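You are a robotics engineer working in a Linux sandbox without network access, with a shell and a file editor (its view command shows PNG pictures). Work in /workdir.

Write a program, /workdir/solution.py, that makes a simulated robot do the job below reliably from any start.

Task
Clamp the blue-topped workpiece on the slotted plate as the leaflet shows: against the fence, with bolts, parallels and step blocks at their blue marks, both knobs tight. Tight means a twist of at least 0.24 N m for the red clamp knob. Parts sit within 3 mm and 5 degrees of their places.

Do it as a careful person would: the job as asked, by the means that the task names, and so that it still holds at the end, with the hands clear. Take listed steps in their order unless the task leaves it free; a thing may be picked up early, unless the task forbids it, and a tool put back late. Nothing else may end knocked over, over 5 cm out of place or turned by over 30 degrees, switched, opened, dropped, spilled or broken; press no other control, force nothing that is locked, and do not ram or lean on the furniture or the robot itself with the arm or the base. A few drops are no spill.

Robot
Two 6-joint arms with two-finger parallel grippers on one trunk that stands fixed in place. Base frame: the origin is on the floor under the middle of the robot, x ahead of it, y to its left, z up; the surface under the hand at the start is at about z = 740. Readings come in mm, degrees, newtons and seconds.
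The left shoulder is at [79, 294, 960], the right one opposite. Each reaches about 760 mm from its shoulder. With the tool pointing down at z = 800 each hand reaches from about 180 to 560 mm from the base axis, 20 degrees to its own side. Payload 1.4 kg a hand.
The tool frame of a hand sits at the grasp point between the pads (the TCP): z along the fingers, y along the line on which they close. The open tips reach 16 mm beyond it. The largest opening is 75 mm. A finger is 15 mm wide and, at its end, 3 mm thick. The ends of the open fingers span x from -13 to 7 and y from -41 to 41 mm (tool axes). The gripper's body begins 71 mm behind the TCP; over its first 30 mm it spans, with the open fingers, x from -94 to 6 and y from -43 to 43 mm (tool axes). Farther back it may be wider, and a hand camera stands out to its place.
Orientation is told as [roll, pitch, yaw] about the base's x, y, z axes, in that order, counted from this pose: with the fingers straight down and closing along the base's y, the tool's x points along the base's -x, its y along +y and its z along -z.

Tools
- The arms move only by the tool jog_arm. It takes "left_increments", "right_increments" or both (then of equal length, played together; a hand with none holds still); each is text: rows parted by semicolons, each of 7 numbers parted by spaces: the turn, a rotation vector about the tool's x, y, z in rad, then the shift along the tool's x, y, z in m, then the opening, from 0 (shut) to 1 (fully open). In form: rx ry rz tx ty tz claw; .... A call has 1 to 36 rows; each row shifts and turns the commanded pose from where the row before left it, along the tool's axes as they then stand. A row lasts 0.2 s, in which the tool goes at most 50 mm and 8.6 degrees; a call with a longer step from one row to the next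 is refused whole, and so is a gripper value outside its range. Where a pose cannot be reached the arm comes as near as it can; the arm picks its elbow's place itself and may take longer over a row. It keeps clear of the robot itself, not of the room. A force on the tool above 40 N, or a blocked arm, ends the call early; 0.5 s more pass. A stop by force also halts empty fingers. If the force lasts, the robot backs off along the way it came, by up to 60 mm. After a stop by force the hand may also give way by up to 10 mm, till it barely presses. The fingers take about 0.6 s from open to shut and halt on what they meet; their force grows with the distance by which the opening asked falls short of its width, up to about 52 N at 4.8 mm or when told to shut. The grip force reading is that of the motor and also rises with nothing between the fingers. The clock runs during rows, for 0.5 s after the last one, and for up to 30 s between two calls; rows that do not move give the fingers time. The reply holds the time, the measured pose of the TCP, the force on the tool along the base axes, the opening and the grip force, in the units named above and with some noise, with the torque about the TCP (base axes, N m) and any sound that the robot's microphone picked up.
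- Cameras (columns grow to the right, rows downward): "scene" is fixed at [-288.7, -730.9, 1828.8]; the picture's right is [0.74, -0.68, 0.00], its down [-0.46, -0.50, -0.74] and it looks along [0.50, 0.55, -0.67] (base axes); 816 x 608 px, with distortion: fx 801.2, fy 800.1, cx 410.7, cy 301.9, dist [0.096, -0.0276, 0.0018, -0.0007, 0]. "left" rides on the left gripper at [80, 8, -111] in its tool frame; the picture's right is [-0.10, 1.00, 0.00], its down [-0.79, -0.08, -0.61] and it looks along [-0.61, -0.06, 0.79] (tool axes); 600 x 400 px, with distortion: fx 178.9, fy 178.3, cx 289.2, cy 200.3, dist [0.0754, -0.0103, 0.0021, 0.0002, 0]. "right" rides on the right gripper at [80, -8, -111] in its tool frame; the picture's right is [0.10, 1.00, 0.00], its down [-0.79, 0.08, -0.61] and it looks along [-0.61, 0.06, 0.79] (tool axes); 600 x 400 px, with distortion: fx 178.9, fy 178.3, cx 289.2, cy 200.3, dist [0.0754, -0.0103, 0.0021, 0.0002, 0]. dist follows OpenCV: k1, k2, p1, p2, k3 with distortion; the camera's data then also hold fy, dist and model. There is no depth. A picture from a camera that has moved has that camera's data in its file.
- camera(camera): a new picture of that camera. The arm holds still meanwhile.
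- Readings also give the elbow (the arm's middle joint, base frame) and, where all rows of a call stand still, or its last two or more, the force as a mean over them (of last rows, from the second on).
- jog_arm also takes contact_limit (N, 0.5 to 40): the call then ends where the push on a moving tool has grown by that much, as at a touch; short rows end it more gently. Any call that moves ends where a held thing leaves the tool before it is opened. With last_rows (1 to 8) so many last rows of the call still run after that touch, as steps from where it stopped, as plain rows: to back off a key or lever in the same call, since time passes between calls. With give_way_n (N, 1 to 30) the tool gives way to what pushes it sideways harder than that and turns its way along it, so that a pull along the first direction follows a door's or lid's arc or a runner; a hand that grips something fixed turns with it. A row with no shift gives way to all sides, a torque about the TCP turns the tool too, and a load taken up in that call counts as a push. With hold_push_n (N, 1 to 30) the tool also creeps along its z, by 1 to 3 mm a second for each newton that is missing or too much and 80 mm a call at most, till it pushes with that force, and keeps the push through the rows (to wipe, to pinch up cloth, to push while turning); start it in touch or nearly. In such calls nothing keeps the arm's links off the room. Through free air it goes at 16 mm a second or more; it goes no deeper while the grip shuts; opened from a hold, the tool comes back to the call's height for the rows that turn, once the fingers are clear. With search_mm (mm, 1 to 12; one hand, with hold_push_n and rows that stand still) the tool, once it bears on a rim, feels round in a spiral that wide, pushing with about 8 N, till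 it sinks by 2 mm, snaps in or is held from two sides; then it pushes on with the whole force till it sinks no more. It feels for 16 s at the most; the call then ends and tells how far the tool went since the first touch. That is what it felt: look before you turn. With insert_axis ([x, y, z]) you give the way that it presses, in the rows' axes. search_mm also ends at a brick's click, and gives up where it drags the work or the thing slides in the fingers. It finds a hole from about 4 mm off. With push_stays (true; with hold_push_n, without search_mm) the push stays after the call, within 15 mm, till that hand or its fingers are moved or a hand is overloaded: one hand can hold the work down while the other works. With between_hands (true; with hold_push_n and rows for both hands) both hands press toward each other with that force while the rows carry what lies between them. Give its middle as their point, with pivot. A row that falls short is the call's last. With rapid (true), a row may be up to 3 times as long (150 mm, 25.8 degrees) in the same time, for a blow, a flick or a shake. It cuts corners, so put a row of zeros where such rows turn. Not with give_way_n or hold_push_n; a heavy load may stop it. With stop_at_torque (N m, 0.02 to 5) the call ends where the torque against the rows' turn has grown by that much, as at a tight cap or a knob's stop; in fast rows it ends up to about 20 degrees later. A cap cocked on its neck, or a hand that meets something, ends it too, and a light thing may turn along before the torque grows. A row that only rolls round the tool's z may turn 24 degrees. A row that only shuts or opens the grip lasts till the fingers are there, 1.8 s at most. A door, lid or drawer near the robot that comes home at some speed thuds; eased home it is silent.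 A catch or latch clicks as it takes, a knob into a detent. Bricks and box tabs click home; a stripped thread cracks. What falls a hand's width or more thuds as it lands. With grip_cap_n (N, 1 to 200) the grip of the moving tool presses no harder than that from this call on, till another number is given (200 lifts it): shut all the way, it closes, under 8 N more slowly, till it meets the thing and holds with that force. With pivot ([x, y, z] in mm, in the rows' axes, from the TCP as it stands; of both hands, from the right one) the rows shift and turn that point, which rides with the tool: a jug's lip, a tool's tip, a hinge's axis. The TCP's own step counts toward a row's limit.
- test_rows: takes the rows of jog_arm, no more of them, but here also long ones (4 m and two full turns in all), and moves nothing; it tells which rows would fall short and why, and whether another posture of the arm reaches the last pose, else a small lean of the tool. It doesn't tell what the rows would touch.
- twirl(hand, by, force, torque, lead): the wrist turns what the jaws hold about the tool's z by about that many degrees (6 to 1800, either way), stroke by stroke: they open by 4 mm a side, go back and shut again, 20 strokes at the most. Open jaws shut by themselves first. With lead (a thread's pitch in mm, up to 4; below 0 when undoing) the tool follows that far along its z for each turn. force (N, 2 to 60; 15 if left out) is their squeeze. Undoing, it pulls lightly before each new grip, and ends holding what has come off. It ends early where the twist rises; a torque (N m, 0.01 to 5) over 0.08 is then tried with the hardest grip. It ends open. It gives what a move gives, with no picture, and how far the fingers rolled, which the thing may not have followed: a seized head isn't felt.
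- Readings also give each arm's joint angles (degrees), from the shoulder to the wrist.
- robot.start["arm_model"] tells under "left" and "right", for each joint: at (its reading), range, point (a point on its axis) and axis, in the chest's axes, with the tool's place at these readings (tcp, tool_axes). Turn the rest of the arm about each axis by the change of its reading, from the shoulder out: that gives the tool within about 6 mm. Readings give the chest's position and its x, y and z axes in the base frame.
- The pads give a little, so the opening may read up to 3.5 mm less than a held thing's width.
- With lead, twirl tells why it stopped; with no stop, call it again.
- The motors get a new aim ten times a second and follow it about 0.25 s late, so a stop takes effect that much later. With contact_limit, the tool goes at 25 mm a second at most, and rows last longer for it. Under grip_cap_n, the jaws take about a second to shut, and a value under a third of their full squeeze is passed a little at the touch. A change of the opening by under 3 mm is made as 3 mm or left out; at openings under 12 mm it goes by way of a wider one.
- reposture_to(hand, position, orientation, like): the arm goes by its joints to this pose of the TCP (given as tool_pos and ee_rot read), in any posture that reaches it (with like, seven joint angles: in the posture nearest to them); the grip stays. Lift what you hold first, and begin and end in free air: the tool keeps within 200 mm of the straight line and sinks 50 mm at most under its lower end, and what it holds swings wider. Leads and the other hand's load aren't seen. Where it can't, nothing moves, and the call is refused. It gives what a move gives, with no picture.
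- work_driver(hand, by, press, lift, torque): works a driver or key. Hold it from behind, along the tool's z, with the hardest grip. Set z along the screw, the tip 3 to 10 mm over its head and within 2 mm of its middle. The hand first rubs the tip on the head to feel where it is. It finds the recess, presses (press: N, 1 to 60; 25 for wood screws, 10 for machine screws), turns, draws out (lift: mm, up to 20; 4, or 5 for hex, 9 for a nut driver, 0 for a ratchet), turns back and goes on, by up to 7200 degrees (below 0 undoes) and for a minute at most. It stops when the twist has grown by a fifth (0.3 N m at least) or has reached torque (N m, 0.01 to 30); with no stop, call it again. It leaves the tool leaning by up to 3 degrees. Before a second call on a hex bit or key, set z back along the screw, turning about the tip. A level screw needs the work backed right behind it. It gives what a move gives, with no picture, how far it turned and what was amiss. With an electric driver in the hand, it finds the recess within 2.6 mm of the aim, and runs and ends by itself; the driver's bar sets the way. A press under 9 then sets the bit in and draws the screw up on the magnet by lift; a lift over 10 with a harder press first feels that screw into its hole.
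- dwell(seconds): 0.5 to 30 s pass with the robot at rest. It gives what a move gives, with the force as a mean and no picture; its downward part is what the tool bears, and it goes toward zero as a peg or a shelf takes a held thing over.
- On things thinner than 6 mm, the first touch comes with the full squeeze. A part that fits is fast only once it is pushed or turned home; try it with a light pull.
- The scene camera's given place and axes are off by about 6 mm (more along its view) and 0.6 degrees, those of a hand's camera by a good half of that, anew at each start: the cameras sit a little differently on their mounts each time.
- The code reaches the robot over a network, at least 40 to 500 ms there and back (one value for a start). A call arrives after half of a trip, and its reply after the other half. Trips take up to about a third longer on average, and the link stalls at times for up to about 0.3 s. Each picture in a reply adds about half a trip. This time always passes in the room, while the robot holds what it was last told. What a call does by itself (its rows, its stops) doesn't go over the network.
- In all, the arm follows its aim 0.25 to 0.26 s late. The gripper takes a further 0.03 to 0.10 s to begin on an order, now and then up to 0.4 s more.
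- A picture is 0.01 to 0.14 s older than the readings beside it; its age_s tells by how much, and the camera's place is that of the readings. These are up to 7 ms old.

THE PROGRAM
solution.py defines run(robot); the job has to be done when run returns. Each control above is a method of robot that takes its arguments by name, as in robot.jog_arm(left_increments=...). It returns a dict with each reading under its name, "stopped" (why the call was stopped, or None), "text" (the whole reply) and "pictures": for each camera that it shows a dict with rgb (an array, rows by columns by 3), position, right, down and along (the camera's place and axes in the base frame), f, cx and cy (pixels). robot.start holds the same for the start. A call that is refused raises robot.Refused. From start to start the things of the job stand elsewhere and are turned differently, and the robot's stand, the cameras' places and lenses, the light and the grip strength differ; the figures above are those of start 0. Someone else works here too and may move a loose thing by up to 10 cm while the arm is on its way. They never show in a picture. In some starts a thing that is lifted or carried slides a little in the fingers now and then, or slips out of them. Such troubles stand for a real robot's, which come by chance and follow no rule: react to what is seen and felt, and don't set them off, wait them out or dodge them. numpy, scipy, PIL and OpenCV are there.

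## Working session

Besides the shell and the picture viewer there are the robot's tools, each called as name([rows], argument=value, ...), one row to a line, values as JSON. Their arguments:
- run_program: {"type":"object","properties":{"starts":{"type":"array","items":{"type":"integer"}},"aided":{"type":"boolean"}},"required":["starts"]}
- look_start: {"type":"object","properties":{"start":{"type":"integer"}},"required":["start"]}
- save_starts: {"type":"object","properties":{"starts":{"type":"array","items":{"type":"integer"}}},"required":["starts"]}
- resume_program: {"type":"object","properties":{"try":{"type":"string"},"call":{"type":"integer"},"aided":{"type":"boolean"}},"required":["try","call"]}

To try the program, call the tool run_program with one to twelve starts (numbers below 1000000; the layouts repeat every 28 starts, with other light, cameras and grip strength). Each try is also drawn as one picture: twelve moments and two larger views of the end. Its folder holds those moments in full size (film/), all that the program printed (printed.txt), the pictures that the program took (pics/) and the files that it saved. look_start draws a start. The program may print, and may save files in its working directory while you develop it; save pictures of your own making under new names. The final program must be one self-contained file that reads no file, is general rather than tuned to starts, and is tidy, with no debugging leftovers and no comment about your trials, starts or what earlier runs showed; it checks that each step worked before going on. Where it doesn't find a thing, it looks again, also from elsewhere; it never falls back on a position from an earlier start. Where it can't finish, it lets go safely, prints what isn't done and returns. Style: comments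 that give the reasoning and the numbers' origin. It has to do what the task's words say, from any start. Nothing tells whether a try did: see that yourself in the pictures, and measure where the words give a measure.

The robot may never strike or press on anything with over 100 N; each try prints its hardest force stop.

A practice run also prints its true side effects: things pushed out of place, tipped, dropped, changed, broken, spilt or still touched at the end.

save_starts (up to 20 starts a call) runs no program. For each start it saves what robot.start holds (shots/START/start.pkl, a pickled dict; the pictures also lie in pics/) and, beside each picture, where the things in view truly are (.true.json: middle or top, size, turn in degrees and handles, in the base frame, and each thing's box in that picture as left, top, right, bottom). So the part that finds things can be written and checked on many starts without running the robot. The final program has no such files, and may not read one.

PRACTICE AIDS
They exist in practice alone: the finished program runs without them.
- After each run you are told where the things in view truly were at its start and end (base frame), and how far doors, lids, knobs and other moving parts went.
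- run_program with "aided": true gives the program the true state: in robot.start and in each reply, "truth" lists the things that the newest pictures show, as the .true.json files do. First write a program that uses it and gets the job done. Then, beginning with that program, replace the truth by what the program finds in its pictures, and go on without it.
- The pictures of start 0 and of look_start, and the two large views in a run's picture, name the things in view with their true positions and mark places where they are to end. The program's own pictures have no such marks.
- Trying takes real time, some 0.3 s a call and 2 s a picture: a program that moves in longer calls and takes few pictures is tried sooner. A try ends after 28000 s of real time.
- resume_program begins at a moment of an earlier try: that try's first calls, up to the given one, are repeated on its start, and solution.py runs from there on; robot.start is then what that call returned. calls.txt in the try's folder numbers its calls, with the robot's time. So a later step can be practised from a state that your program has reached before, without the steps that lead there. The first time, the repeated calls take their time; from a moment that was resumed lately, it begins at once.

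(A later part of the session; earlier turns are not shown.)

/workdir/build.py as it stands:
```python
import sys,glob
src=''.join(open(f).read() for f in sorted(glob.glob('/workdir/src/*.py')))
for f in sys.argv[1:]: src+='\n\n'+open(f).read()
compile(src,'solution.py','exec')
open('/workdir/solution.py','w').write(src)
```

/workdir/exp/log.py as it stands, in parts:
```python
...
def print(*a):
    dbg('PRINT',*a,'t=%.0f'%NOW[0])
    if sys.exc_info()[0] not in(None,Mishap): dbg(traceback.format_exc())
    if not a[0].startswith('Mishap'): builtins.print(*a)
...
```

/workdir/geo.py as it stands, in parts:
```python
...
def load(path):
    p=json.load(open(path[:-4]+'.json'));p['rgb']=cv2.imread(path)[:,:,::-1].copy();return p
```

```bash
cd /workdir && cat src/35_parts.py
```

```text
# ---------------------------------------------------------------- colours
# Pictures are compared with the table's brown: `red` and `blue` are the logarithms of these
# channels over the green one, `light` is that of green, and all three are zero on the table.
# Each paint tells from 0 to 1 how well a colour fits; the ramps lie between the measured
# colours of table and parts.

def log_colour(rgb):
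    r, g, b = np.moveaxis(np.log(rgb + 4), -1, 0)
    return np.stack([r - g, b - g, g], -1)


def ramp(value, low, high):
    return ((value - low) / (high - low)).clip(0, 1)


def grey(red, blue, light):
    return ramp(blue - red, 0.12, 0.3) * ramp(blue, 0.7, 0.45) * ramp(red, -0.5, -0.38)


def black(red, blue, light):
    shade = ramp(light, -0.7, -1.0) * ramp(red, 0.3, 0.15) * ramp(red, -0.5, -0.38)
    return np.maximum(grey(red, blue, light) * ramp(light, 0.3, -0.1), shade)


def steel(red, blue, light):
    return grey(red, blue, light) * ramp(light, -0.25, 0.05)


def bright_steel(red, blue, light):
    return steel(red, blue, light) * ramp(blue - red, 0.24, 0.36)


def blue_or_steel(red, blue, light):
    return np.maximum(ramp(blue, 0.35, 0.6), 0.7 * steel(red, blue, light))


def knob_red(red, blue, light):
    return ramp(red, 0.2, 0.45)


def fence_green(red, blue, light):
    return ramp(red, -0.3, -0.42) * ramp(blue, 0.4, 0.25)


def not_table(red, blue, light):
    return ramp(np.hypot(red, blue) + ramp(abs(light), 0.8, 1.2), 0.14, 0.24)


# ---------------------------------------------------------------- the parts
# A part's frame has its origin in the middle of its foot and z up, as it is built in.
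# All sizes were measured in close pictures.

def turns(count):
    return turn(Z, np.arange(count) * 360 / count)


class Pinch:
    """Two opposite faces: `frame` lies midway with y across them, `faces` are (x0, x1, z0, z1)."""

    def __init__(self, frame, width, *faces):
        self.frame, self.width, self.faces = frame, width, np.array(faces, float)


class Kind:
    """What all parts of one sort share.

    `symmetry` lists the poses that leave it the same and `rests` its other stable attitudes.
    `painted` are the pieces that show in its `paint`; bare steel mirrors the table in its
    sides, so where none are given only the face that lies uppermost counts. `shiny` are bright
    pieces that tell its ends apart. `faces`, if given, are the only directions from which it
    shows enough edges to be measured. From its `leans` it rights itself when it is let go.
    """

    def __init__(self, name, solid, paint, painted, symmetry, rests, pinches, shiny=(), faces=None,
                 leans=()):
        self.name, self.solid, self.paint, self.painted = name, solid, paint, painted
        self.symmetry, self.pinches, self.shiny, self.faces = symmetry, pinches, shiny, faces
        self.round = len(symmetry) >= 8  # its turn about its own axis does not matter
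        self.skin = solid.skin(4)
        self.rests = [self.set_down(rest) for rest in [np.eye(4)] + rests]
        self.leans = [self.set_down(lean) for lean in leans]

    def set_down(self, attitude):
        """The attitude with its lowest point at z = 0 and its middle over the origin."""
        x, y, _ = apply(attitude, self.solid.middle[None])[0]
        return shift(-x, -y, -self.solid.lowest(attitude)) @ attitude

    def levelled(self, pose):
        """The pose turned about its middle into the nearest stable attitude, and by what angle."""
        ups = (np.array(self.rests)[:, None] @ self.symmetry)[..., Z, :3].reshape(-1, 3)
        up = ups[(ups @ pose[Z, :3]).argmax()]
        angle = np.degrees(np.arccos(min(up @ pose[Z, :3], 1)))
        tilt = twist(np.r_[0, 0, 0, angle * unit(np.cross(up, pose[Z, :3]))])
        return pose @ about(self.solid.middle, tilt), angle

    def patch(self, pose):
        if self.painted:
            return self.painted
        height = apply(pose, self.solid.corners)[:, 2]
        return [self.solid.corners[height > np.median(height)]]

    def middle(self, pose):
        return (pose @ np.r_[self.solid.middle, 1])[..., :3]

    def gap(self, pose, other):
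        """The least twist, about the part's middle, from `pose` to `other` or its equals."""
        centre = shift(*self.solid.middle)
        gaps = untwist(inv(pose @ centre) @ other @ self.symmetry @ centre)
        return gaps[norm(gaps, axis=1).argmin()] * [1, 1, 1, 1, 1, not self.round]

    def matches(self, pose, others):
        """How many of the other poses are much the same as `pose`."""
        return sum(norm(self.gap(pose, other)) < 8 for other in others)


class Thing:
    def __init__(self, kind, pose=None):
        self.kind, self.pose = kind, pose  # no pose: it is not found, or it is in a hand
        self.goal = None  # where it is to be built in, once that is settled
        self.last_known = None  # its pose when it was last seen clearly or handled
        self.not_at = []  # the poses at which it has been missed

    @property
    def middle(self):
        return self.kind.middle(self.pose)

    def near_goal(self):
        return (self.pose is not None and self.goal is not None
                and norm((self.middle - self.kind.middle(self.goal))[:2]) < 15)

    def error(self):
        """How far it is off its goal, in mm or in twice as many degrees."""
        gap = self.kind.gap(self.pose, self.goal)
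        return max(norm(gap[:3]), norm(gap[3:]) / 2)

    def nearly_placed(self):
        """Whether it stands on the right support, the right way round, and just needs shifting."""
        return self.near_goal() and self.error() < 8 and abs(self.middle - self.kind.middle(self.goal))[Z] < 2.5

    def overlaps(self, other):
        """Whether another part, as it was sighted, would reach well into this one."""
        depth = self.kind.solid.distance(apply(inv(self.pose) @ other.pose, other.kind.skin))
        return (depth < -2).mean() > 0.04 or norm(self.middle - other.middle) < 9


ACROSS_X, ACROSS_Y, ACROSS_Z = turn(Z, 90), np.eye(4), turn(X, 90)
WHITE = np.array([0.33, 0.33, 0.33])


def workpiece():
    marks = Marks().add(circle(1, 20, sides=4) @ [[29.2, 24.2, 0], [-29.2, 24.2, 0], [0, 0, 1]],
                        (-0.5, -0.5, 1), closed=True)
    for line in ([(-27, 0, 20), (27, 0, 20)], [(0, -22, 20), (0, 22, 20)]):
        marks.add(line, (0.5, 0.5, 0), stroke=True)
    return Kind("workpiece", Solid(box(-30, 30, -25, 25, 0, 20), marks=marks), blue_or_steel, None,
                turns(2), [turn(X, 90), turn(Y, 90), turn(X, 180)],
                [Pinch(ACROSS_Y, 50, (-30, 30, 0, 20)), Pinch(ACROSS_X, 60, (-25, 25, 0, 20)),
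                 Pinch(shift(z=10) @ ACROSS_Z, 20, (-30, 30, -25, 25))])


def parallel():
    over = shift(z=16) @ turn(X, 180)
    return Kind("parallel", Solid(box(-5, 5, -35, 35, 0, 16)), steel, None,
                np.vstack([turns(2), turns(2) @ over]), [turn(Y, 90)],
                [Pinch(ACROSS_X, 10, (-35, 35, 0, 16)), Pinch(ACROSS_Y, 70, (-5, 5, 0, 16)),
                 Pinch(shift(z=8) @ ACROSS_Z, 16, (-5, 5, -35, 35))], leans=[turn(Y, 18)])


def step_block():
    steps = [(9 * i - 22.5, 22.5, 9 * i, 9 * i + 9) for i in range(5)]
    slabs = [box(x0, x1, -12.5, 12.5, z0, z1) for x0, x1, z0, z1 in steps]
    lengthwise = [Pinch(shift((x0 + x1) / 2) @ ACROSS_X, x1 - x0, (-12.5, 12.5, z0, z1))
                  for x0, x1, z0, z1 in steps[2:]]
    return Kind("step block", Solid(*slabs), black, slabs, turns(1),
                [turn(X, 90), turn(X, -90), turn(Y, -135)], [Pinch(ACROSS_Y, 25, *steps), *lengthwise],
                faces=unit(np.array([(-1, 0, 1), (0, 1, 0), (0, -1, 0)])),
                leans=[turn(X, 20), turn(X, -20), turn(Y, -45)])


def strap():
    nose = np.vstack([box(-35, -21, -12, 12, 0, 5), box(-27, -21, -12, 12, 10, 10)])
    pieces = [nose, box(5, 35, -12, 12, 0, 10), box(-21, 5, 4.75, 12, 0, 10),
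              box(-21, 5, -12, -4.75, 0, 10)]
    return Kind("strap", Solid(*pieces), black, pieces, turns(1),
                [turn(X, 180), turn(X, 90), turn(X, -90), turn(Y, 90)],
                [Pinch(ACROSS_Y, 24, (-30, 35, 0, 10)), Pinch(ACROSS_X, 70, (-12, 12, 0, 5)),
                 Pinch(shift(z=5) @ ACROSS_Z, 10, (5, 35, -12, 12))])


def fence():
    body = box(-28, 28, -7, 7, 10, 38)
    pins = [np.vstack([circle(2.6, 0, x, sides=12), rod(3.9, 1.5, 10, x, sides=12)])
            for x in (-PIN_Y, PIN_Y)]
    return Kind("fence", Solid(body, *pins), fence_green, [body], turns(2),
                [turn(X, 90), turn(Y, 90), turn(X, 180)],
                [Pinch(ACROSS_Y, 14, (-28, 28, 10, 38)), Pinch(ACROSS_X, 56, (-7, 7, 10, 38))], pins)


def bolt():
    head = box(-11, 11, -8.5, 8.5, 0, 5.5)
    shank = np.vstack([rod(4, 5.5, 77, sides=12), circle(3, 78, sides=12)])
    thread = Marks(1.5).add(circle(4.1, 48, sides=12), WHITE, closed=True)
    return Kind("bolt", Solid(head, shank, marks=thread), black, [head, rod(4, 5.5, 48)], turns(2),
                [turn(X, 93.6), turn(Y, 95.6)],
                [Pinch(frame, 8, (-3, 3, 15, 72)) for frame in turns(8)[:4]], [rod(4, 48, 78)])


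def washer():
    hole = Marks(1.5).add(circle(4.5, 4), closed=True).add(circle(4.5, 0), closed=True)
    over = shift(z=4) @ turn(X, 180)
    return Kind("washer", Solid(rod(11, 0, 4, sides=24), marks=hole), bright_steel, None,
                np.vstack([turns(24), turns(24) @ over]), [], [Pinch(ACROSS_Y, 22, (-4, 4, 0, 4))])


def knob():
    half = np.array([(16, 0.6), (15.1, 2.2), (12.9, 5.35)])
    outline = np.vstack([half * signs for signs in grid([1, -1], [1, -1])])
    pair = np.vstack([np.c_[outline * scale, np.full(len(outline), z)]
                      for scale, z in ((1, 8), (1, 18.5), (0.91, 20))])
    lobes = list(apply(turns(8)[:4], pair))
    marks = Marks(1.5).add(circle(7, 20), (0, 0.5, 0.5), closed=True)
    marks.add(circle(4, 20), -WHITE, closed=True).add(circle(4, 0), WHITE, closed=True)
    flat = turn(Z, 22.5)
    return Kind("knob", Solid(*lobes, rod(9, 0, 8), marks=marks), knob_red, lobes, turns(8),
                [turn(X, 180), turn(X, 90) @ flat, turn(X, 49) @ flat],
                [Pinch(flat, 29.8, (-6, 6, 8, 18.5)), Pinch(ACROSS_Y, 31.5, (-5, 5, 8, 18.5))])


def bearing_cap():
    """Another job's part, which is easily taken for the fence."""
    body, holes = box(-28, 28, -8.5, 8.5, 0, 12), Marks(1.5)
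    for x in (-20, 20):
        holes.add(circle(3, 12, x, sides=12), -WHITE, closed=True)
    return Kind("bearing cap", Solid(body, marks=holes), fence_green, [body], turns(2), [], [])


WORKPIECE, PARALLEL, BLOCK, STRAP = workpiece(), parallel(), step_block(), strap()
FENCE, BOLT, WASHER, KNOB, CAP = fence(), bolt(), washer(), knob(), bearing_cap()
# Turned thus onto its back, a step block looks just as it does standing.
ON_BACK = about(np.array([0, 0, 22.5]), turn(Y, 45) @ turn(X, 180) @ turn(Y, -45))


# ---------------------------------------------------------------- fixtures

def kit_board():
    """The wooden board with sockets for the bolts, sleeves, and pegs for the washers."""
    pieces = [box(-150, 150, -62, 62, 0, 8)]
    for side in (1, -1):
        for wall in (box(-13.3, -9.3, -16, 16, 8, 20), box(-9.3, 9.3, -16, -12, 8, 20)):
            pieces += list(apply(shift(110, 34 * side) @ turns(2), wall))
        pieces += [rod(8.5, 8, 20, 35, 18 * side, 8), rod(7, 8, 17, -40, 34 * side, 8)]
    return Solid(*pieces)


def slotted_plate():
    half = [box(-70, 70, RIM_Y, 142, SLOT_FLOOR, 0), box(RIM_X, 70, -RIM_Y, RIM_Y, SLOT_FLOOR, 0),
            box(SLOT_HALF, RIM_X, -LAND_END, LAND_END, SLOT_FLOOR, 0),
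            box(-17, 17, 142, 172, TABLE, -10)]  # the last is the tab that holds it to the table
    return Solid(box(-70, 70, -142, 142, TABLE, SLOT_FLOOR),
                 *[piece for original in half for piece in apply(turns(2), original)])


BOARD = kit_board()
BOARD_PLACES = {BOLT: [shift(110, y, 8) @ turn(Z, 90) for y in (34, -34)],
                WASHER: [shift(-40, y, 17) for y in (34, -34)]}
# The leaflet leans back by 30 degrees on a wedge; it is given 6 mm to spare.
LEAFLET = Solid(np.vstack([box(-6, 175, -224, 224, 0, 0), box(150, 175, -224, 224, 275, 275)]))
# Until the bench is surveyed, the hands keep out of the room in which the leaflet may stand,
# and above the bolts, which are the tallest parts.
LEAFLET_ZONE = Solid(LEAFLET.corners * [1, 1.3, 1] + [175, -20, TABLE])
TALL_ZONE = Solid(box(TABLE_FRONT, 330, TABLE_RIGHT, TABLE_LEFT, TABLE, TABLE + 86))
BEAM = Solid(box(-150, 165, -445, 445, 778, 863))  # it carries the arms; base frame
PLATE = slotted_plate()
```

```bash
cd /workdir && cat src/30_models.py; ls runs/053_start374; grep -i -E "parallel" runs/053_start374/*.txt | grep -v dbg | head -20
```

```text
# ---------------------------------------------------------------- the hand
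# Tool frame. The finger's outline was triangulated from the hand camera at several openings;
# the body's box is the one in the robot's description, with 4 mm to spare.

MAX_OPENING = 75.0
FINGER_FRONT, FINGER_TIP, FINGER_END = 6.4, 16.0, -7.0
CAMERA_MOUNT = {1: twist([80.3, 7.9, -110.85, -28.46, -31.33, 91.74]),
                -1: twist([80.3, -7.9, -110.85, -30.54, -27.70, 81.10])}


def finger_solid(margin):
    """The finger on the +y side, with its pad in the plane y = 0."""
    sections = [box(back - margin, FINGER_FRONT + margin, 0, thickness + margin, z, z)
                for z, back, thickness in ((FINGER_TIP + margin, FINGER_END, 2.6), (8, -11, 3.9),
                                           (-12, -29.5, 7.5), (-72, -88, 32))]
    return Solid(*[np.vstack(pair) for pair in zip(sections, sections[1:])])


def finger_marks(opening):
    """The fingers' outline as the hand's camera sees it."""
    front = FINGER_FRONT
    lines = ([(front, 3.13, 12), (front, 7.47, -12.2), (front, 16.64, -34), (front, 24.05, -52)],
             [(-10.9, 0, 8), (-17.1, 0, 1), (-34, 1.2, -17)],
             [(front, 0.2, 14.6), (front, 2.1, 14.6)])
    marks = Marks(1.2)
    for line in lines:
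        for side in (1, -1):
            marks.add((np.array(line) + [0, opening / 2, 0]) * [1, side, 1])
    return marks


FINGER_SHADOW = finger_solid(1.2)
MIRROR = np.diag([1.0, -1, 1, 1])
BODY = Solid(box(-98, 10, -52, 52, -105, -58), rod(38, -250, -105, x=-TCP_OFFSET, sides=12))


# Points that stand for the hand in collision checks. The camera is a 22 mm cube on a stalk.
FINGER_SKIN = np.vstack([(skin := finger_solid(0).skin(2.5))[skin[:, 2] > -8],
                         (skin := finger_solid(0).skin(4.5))[skin[:, 2] <= -8]])
BODY_SKIN = np.vstack([
    Solid(box(-94, 6, -44, 44, -92, -64)).skin(12), grid([-94, -80], np.linspace(-44, 44, 9), [-51]),
    *[apply(mount, grid([-11, 0, 11], [-11, 0, 11], [-24, -13, -2])) for mount in CAMERA_MOUNT.values()],
    along(np.array([80, 0, -116]), np.array([-14, 0, -116]), 10),
    circle(75, -190, x=-TCP_OFFSET, sides=12)])
# The few that come nearest to the table as the hand tilts, each with its headroom.
HAND_OUTLINE = np.array([(FINGER_FRONT, 0, FINGER_TIP + 0.5, 1), (FINGER_END, 0, FINGER_TIP + 0.5, 1),
                         (106, 0, -120, 1), (-96, 0, -50, 1)])
# Balls (x, y, z, radius) that the robot keeps off its own body; they were mapped with test_rows.
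GUARD_BALLS = np.array([(x, side * y, z, radius) for side in (1, -1) for x, y, z, radius in (
    (0, 40, 10, 27), (-10, 40, -10, 46), (-20, 40, -50, 64), (-90, 40, -80, 46), (85, 0, -130, 42))])


def hand_blockers(tool, opening):
    return [(FINGER_SHADOW, tool @ shift(y=opening / 2)), (BODY, tool),
            (FINGER_SHADOW, tool @ MIRROR @ shift(y=opening / 2))]


# ---------------------------------------------------------------- the plate
# The plate's frame is the world frame: origin in the middle of its top, x away from the robot,
# y to the left along the slots. All sizes were measured in close pictures.

TABLE, TABLE_FRONT, TABLE_LEFT, TABLE_RIGHT = -30.0, -195.0, 335.0, -480.0
SLOT_HALF, SLOT_PITCH, LAND_END = 4.8, 48.0, 102.0
RIM_X, RIM_Y, RIM_WIDTH = 62.0, 134.0, 8.0
BOLT_Y, FENCE_X, PIN_Y, PARALLEL_Y = 43.0, 32.0, 18.0, 20.0
SLOT_FLOOR = -13.5


def on_plate(points):
    return (abs(points[..., :2]) < [75, 147]).all(-1)


def on_table(point):
    """Whether a part can have its middle there. TABLE_FRONT is 5 mm short of the table's edge
    and TABLE_LEFT 10 mm; a knob may stand right at it."""
    return point[X] > TABLE_FRONT - 2.5 and TABLE_RIGHT + 4 < point[Y] < TABLE_LEFT + 10


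def plate_marks():
    metal, rim, blue = (0, 1, 0), (0, 0, 1), (-0.5, -0.5, 1)
    s, p, e, x, y, w = SLOT_HALF, SLOT_PITCH, LAND_END, RIM_X, RIM_Y, RIM_WIDTH
    marks = Marks()
    for near, far in ((s, p - s), (s - p, -s)):
        marks.add([(near, -e), (far, -e), (far, e), (near, e)], metal, closed=True)
    half = [(p + s, e), (p + s, -e), (x, -e), (x, -y), (-x, -y), (-x, -e)]
    marks.add(half + [(-a, -b) for a, b in half], metal, closed=True)
    marks.add(np.array([(-1, -1), (1, -1), (1, 1), (-1, 1)]) * (x + w, y + w), rim, closed=True)
    for end in (1, -1):
        marks.add(circle(4.1, 0, FENCE_X, end * PIN_Y, 12)[::-1], metal, closed=True)
        marks.add([(-7.5, end * BOLT_Y), (-17, end * BOLT_Y + 4), (-17, end * BOLT_Y - 4)],
                  blue, closed=True)
        a, b = end * (PARALLEL_Y - 6.5), end * (PARALLEL_Y + 6.5)
        strokes = [[(s + 1, a), (24, a), (24, b), (s + 1, b)]]
        strokes += [[(-s - 1, k), (s + 1 - p, k)] for k in (a, b)]
        strokes += [np.array([(s + 1, 53.6), (14, 53.6), (14, e - 2)]) * (k, end) for k in (1, -1)]
        for stroke in strokes:
            marks.add(stroke, blue, stroke=True)
    return marks


PLATE_MARKS = plate_marks()
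calls.txt
check.pkl
dbg.txt
film
film.png
log.pkl
pics
printed.txt
solution.py
```

```bash
cd /workdir; ls start0/pics shots/0 2>/dev/null; python - <<'E'
import json,glob
for f in sorted(glob.glob('/workdir/shots/0/**/*.true.json',recursive=True))[:1]:
    print(f); d=json.load(open(f)); print(json.dumps(d)[:3500])
E
```

```text
shots/0:
pics
start.pkl

start0/pics:
000_left.json
000_left.png
000_right.json
000_right.png
000_scene.json
000_scene.png
/workdir/shots/0/pics/000_left.true.json
{"time_s": 0.0, "things": [{"name": "stop fence", "centre": [513.0, -128.0, 759.0], "size": [56.0, 14.0, 38.0], "yaw": -157.0, "tilt": 0, "foot_top_z": [740.0, 778.0], "box": [122, 208, 159, 234]}, {"name": "blue-topped workpiece", "centre": [262.0, 321.0, 750.0], "size": [60.0, 50.0, 20.0], "yaw": 96.0, "tilt": 0, "foot_top_z": [740.0, 760.0], "box": [334, 15, 390, 80]}, {"name": "slot bolt", "centre": [532.0, -226.0, 787.0], "size": [22.0, 17.0, 78.0], "yaw": -93.0, "tilt": 0, "foot_top_z": [748.0, 826.0], "box": [72, 227, 109, 257]}, {"name": "short parallel", "centre": [271.0, 242.0, 748.0], "size": [10.0, 70.0, 16.0], "yaw": 72.0, "tilt": 0, "foot_top_z": [740.0, 756.0], "box": [292, 33, 313, 98]}, {"name": "tall step block", "centre": [543.0, 124.0, 762.0], "size": [45.0, 25.0, 45.0], "yaw": 83.0, "tilt": 0, "foot_top_z": [740.0, 785.0], "box": [249, 209, 269, 230]}, {"name": "strap clamp", "centre": [409.0, 266.0, 745.0], "size": [70.0, 24.0, 10.0], "yaw": -82.0, "tilt": 0, "foot_top_z": [740.0, 750.0], "box": [298, 145, 336, 167]}, {"name": "thick washer", "centre": [382.0, -218.0, 759.0], "size": [22.0, 22.0, 4.0], "yaw": -93.0, "tilt": 0, "foot_top_z": [757.0, 761.0], "box": [33, 164, 53, 177]}, {"name": "slot bolt", "centre": [529.0, -294.0, 787.0], "size": [22.0, 17.0, 78.0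], "yaw": -93.0, "tilt": 0, "foot_top_z": [748.0, 826.0], "box": [33, 229, 75, 259]}, {"name": "short parallel", "centre": [352.0, 281.0, 748.0], "size": [10.0, 70.0, 16.0], "yaw": -173.0, "tilt": 0, "foot_top_z": [740.0, 756.0], "box": [305, 115, 349, 135]}, {"name": "tall step block", "centre": [645.0, 345.0, 762.0], "size": [45.0, 25.0, 45.0], "yaw": -131.0, "tilt": 0, "foot_top_z": [740.0, 785.0]}, {"name": "strap clamp", "centre": [538.0, 216.0, 745.0], "size": [70.0, 24.0, 10.0], "yaw": -94.0, "tilt": 0, "foot_top_z": [740.0, 750.0], "box": [282, 203, 311, 215]}, {"name": "thick washer", "centre": [379.0, -286.0, 759.0], "size": [22.0, 22.0, 4.0], "yaw": -93.0, "tilt": 0, "foot_top_z": [757.0, 761.0], "box": [-12, 166, 9, 178]}, {"name": "red clamp knob", "centre": [253.0, -9.0, 750.0], "size": [31.0, 31.0, 20.0], "yaw": -31.0, "tilt": 0, "foot_top_z": [740.0, 760.0], "box": [96, 53, 133, 85]}, {"name": "red clamp knob", "centre": [317.0, -272.0, 758.0], "size": [31.0, 31.0, 20.0], "yaw": 178.0, "tilt": 0, "foot_top_z": [748.0, 768.0], "box": [-33, 127, -17, 148]}, {"name": "short gib strip", "centre": [273.0, -486.0, 751.0], "size": [15.0, 110.0, 22.0], "yaw": 0.0, "tilt": 0, "foot_top_z": [740.0, 762.0]}, {"name": "long gib strip", "centre": [323.0, -498.0, 751.0], "size": [15.0, 134.0, 22.0], "yaw": 0.0, "tilt": 0, "foot_top_z": [740.0, 762.0]}]}
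```

View /workdir/runs/053_start374/film.png

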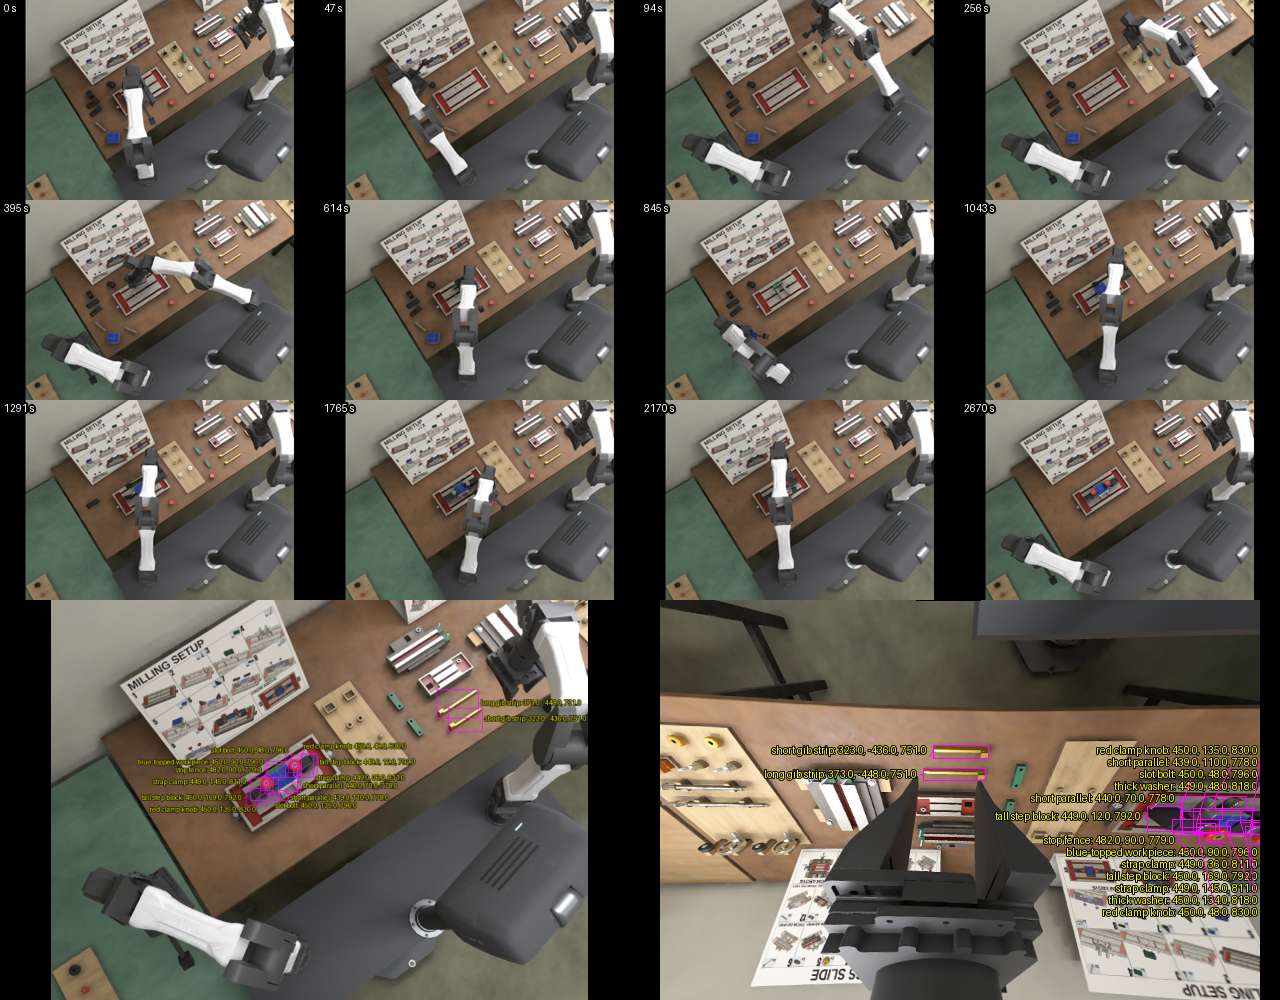

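```bash
cd /workdir && python build.py && wc solution.py && grep -n -i -E "truth|debug|open\(|pickle|\btrial|earlier run|layout|start [0-9]|TODO|XXX|print\(" solution.py; sed -n 1,60p solution.py; python -m pyflakes solution.py 2>&1 | head; awk 'length>110' solution.py | wc -l
```

```text
  2818  17591 140128 solution.py
735:        Random trials, drawn ever closer round the best ones, avoid the nearest wrong edge.
743:            trials = centre + rng.standard_normal((1200, len(mean))) @ spread
744:            trials[0] = 0
745:            at = (trials @ slope.T + count / 2).astype(int).clip(0, count - 1)
746:            value = soft[np.arange(len(some)), at].mean(1) - 0.003 * ((trials - mean) ** 2).sum(1)
747:            elite = trials[np.argsort(-value)[:25]]
2747:                    print(f"Mishap: a {thing.kind.name} is no longer in its place.")
2779:                print(f"Mishap: {mishap}.")
2814:        print(f"Not done: {'; '.join(faults)}." if faults else "The workpiece is clamped.")
"""Clamp the blue-topped workpiece on the slotted plate, step by step as the leaflet shows.

The arms are soft and their readings some degrees off, so everything is measured against the
plate: each picture of a hand's camera that shows it also refines that arm's calibration. Parts
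are found by their colour and measured by laying the edges of a model on the pictures. Each is
seen just before it is gripped, while it is held and after it is let go; a step that goes wrong
raises a Mishap, the hands are emptied safely, and the step is tried again.
"""

import contextlib
import functools

import cv2
import numpy as np
from scipy.spatial import ConvexHull
from scipy.spatial.transform import Rotation

# ---------------------------------------------------------------- rigid motions
# A pose is a 4 x 4 matrix; lengths are in mm and angles in degrees throughout.

X, Y, Z = 0, 1, 2


def shift(x=0.0, y=0.0, z=0.0):
    pose = np.eye(4)
    pose[:3, 3] = x, y, z
    return pose


def turn(axis, degrees):
    """Rotation about a coordinate axis; an array of angles gives an array of poses."""
    a = np.radians(degrees)
    pose = np.zeros(np.shape(a) + (4, 4)) + np.eye(4)
    i, j = (axis + 1) % 3, (axis + 2) % 3
    pose[..., i, i] = pose[..., j, j] = np.cos(a)
    pose[..., j, i], pose[..., i, j] = np.sin(a), -np.sin(a)
    return pose


def about(point, motion):
    """A motion carried out about a point rather than about the origin."""
    return shift(*point) @ motion @ shift(*-np.asarray(point))


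def twist(step):
    """The pose of a shift (first three numbers) and a rotation vector (last three)."""
    pose = shift(*step[:3])
    pose[:3, :3] = cv2.Rodrigues(np.radians(np.array(step[3:], float)))[0]
    return pose


def untwist(pose):
    angles = Rotation.from_matrix(pose[..., :3, :3]).as_rotvec(degrees=True)
    return np.concatenate([pose[..., :3, 3], angles], -1)


def raised(pose, height):
    """The pose moved up; an array of heights gives an array of poses."""
    return pose + np.multiply.outer(height, shift(z=1) - np.eye(4))

python3.13: No module named pyflakes
2
```

```bash
cd /workdir && grep -n -i "trials" src/*.py | cut -c1-60; sed -i 's/Random trials, drawn/Random guesses, drawn/; s/\btrials\b/guesses/g' src/40_vision.py src/45_finder.py && python build.py && sed -n 728,755p solution.py && awk 'length>108 {print FILENAME": "FNR": "length}' src/*.py; cp solution.py tmp/final_v1.py
```

```text
src/40_vision.py:97:        Random trials, drawn ever closer
src/40_vision.py:105:            trials = centre + rng.stand
src/40_vision.py:106:            trials[0] = 0
src/40_vision.py:107:            at = (trials @ slope.T + co
src/40_vision.py:108:            value = soft[np.arange(len(
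src/40_vision.py:109:            elite = trials[np.argsort(-
        # Whatever a typical place along the profiles shows is grain, not edge.
        strength = np.maximum(strength - np.percentile(abs(strength), 40), 0)
        return strength, slope, outline

    def best_step(self, basis, mean, rng):
        """The step (in units of `basis`) that lays the most edge points on edges.

        Random guesses, drawn ever closer round the best ones, avoid the nearest wrong edge.
        """
        some = rng.permutation(len(self.slope))[:250]
        score = self.strength[some] / (self.strength[some] + 15)
        slope, spread = self.slope[some] @ basis / self.STEP, np.eye(basis.shape[1])
        centre, count = mean.copy(), len(self.offsets)
        for blur in (3.0, 2.0, 1.2, 0.7):
            soft = cv2.GaussianBlur(score, (0, 1), blur)
            guesses = centre + rng.standard_normal((1200, len(mean))) @ spread
            guesses[0] = 0
            at = (guesses @ slope.T + count / 2).astype(int).clip(0, count - 1)
            value = soft[np.arange(len(some)), at].mean(1) - 0.003 * ((guesses - mean) ** 2).sum(1)
            elite = guesses[np.argsort(-value)[:25]]
            centre = elite[:8].mean(0)
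            spread = np.linalg.cholesky(np.cov(elite.T) + 1e-6 * np.eye(len(mean))).T
        return centre

    def peaks(self):
        """For each point the offset of the best edge near it, and a weight from 0 to 1."""
        s = self.strength
        crest = (s[:, 1:-1] >= s[:, :-2]) & (s[:, 1:-1] > s[:, 2:])
src/35_parts.py: 140: 112
src/45_finder.py: 167: 110
src/50_arm.py: 190: 111
src/85_handler.py: 112: 110
```

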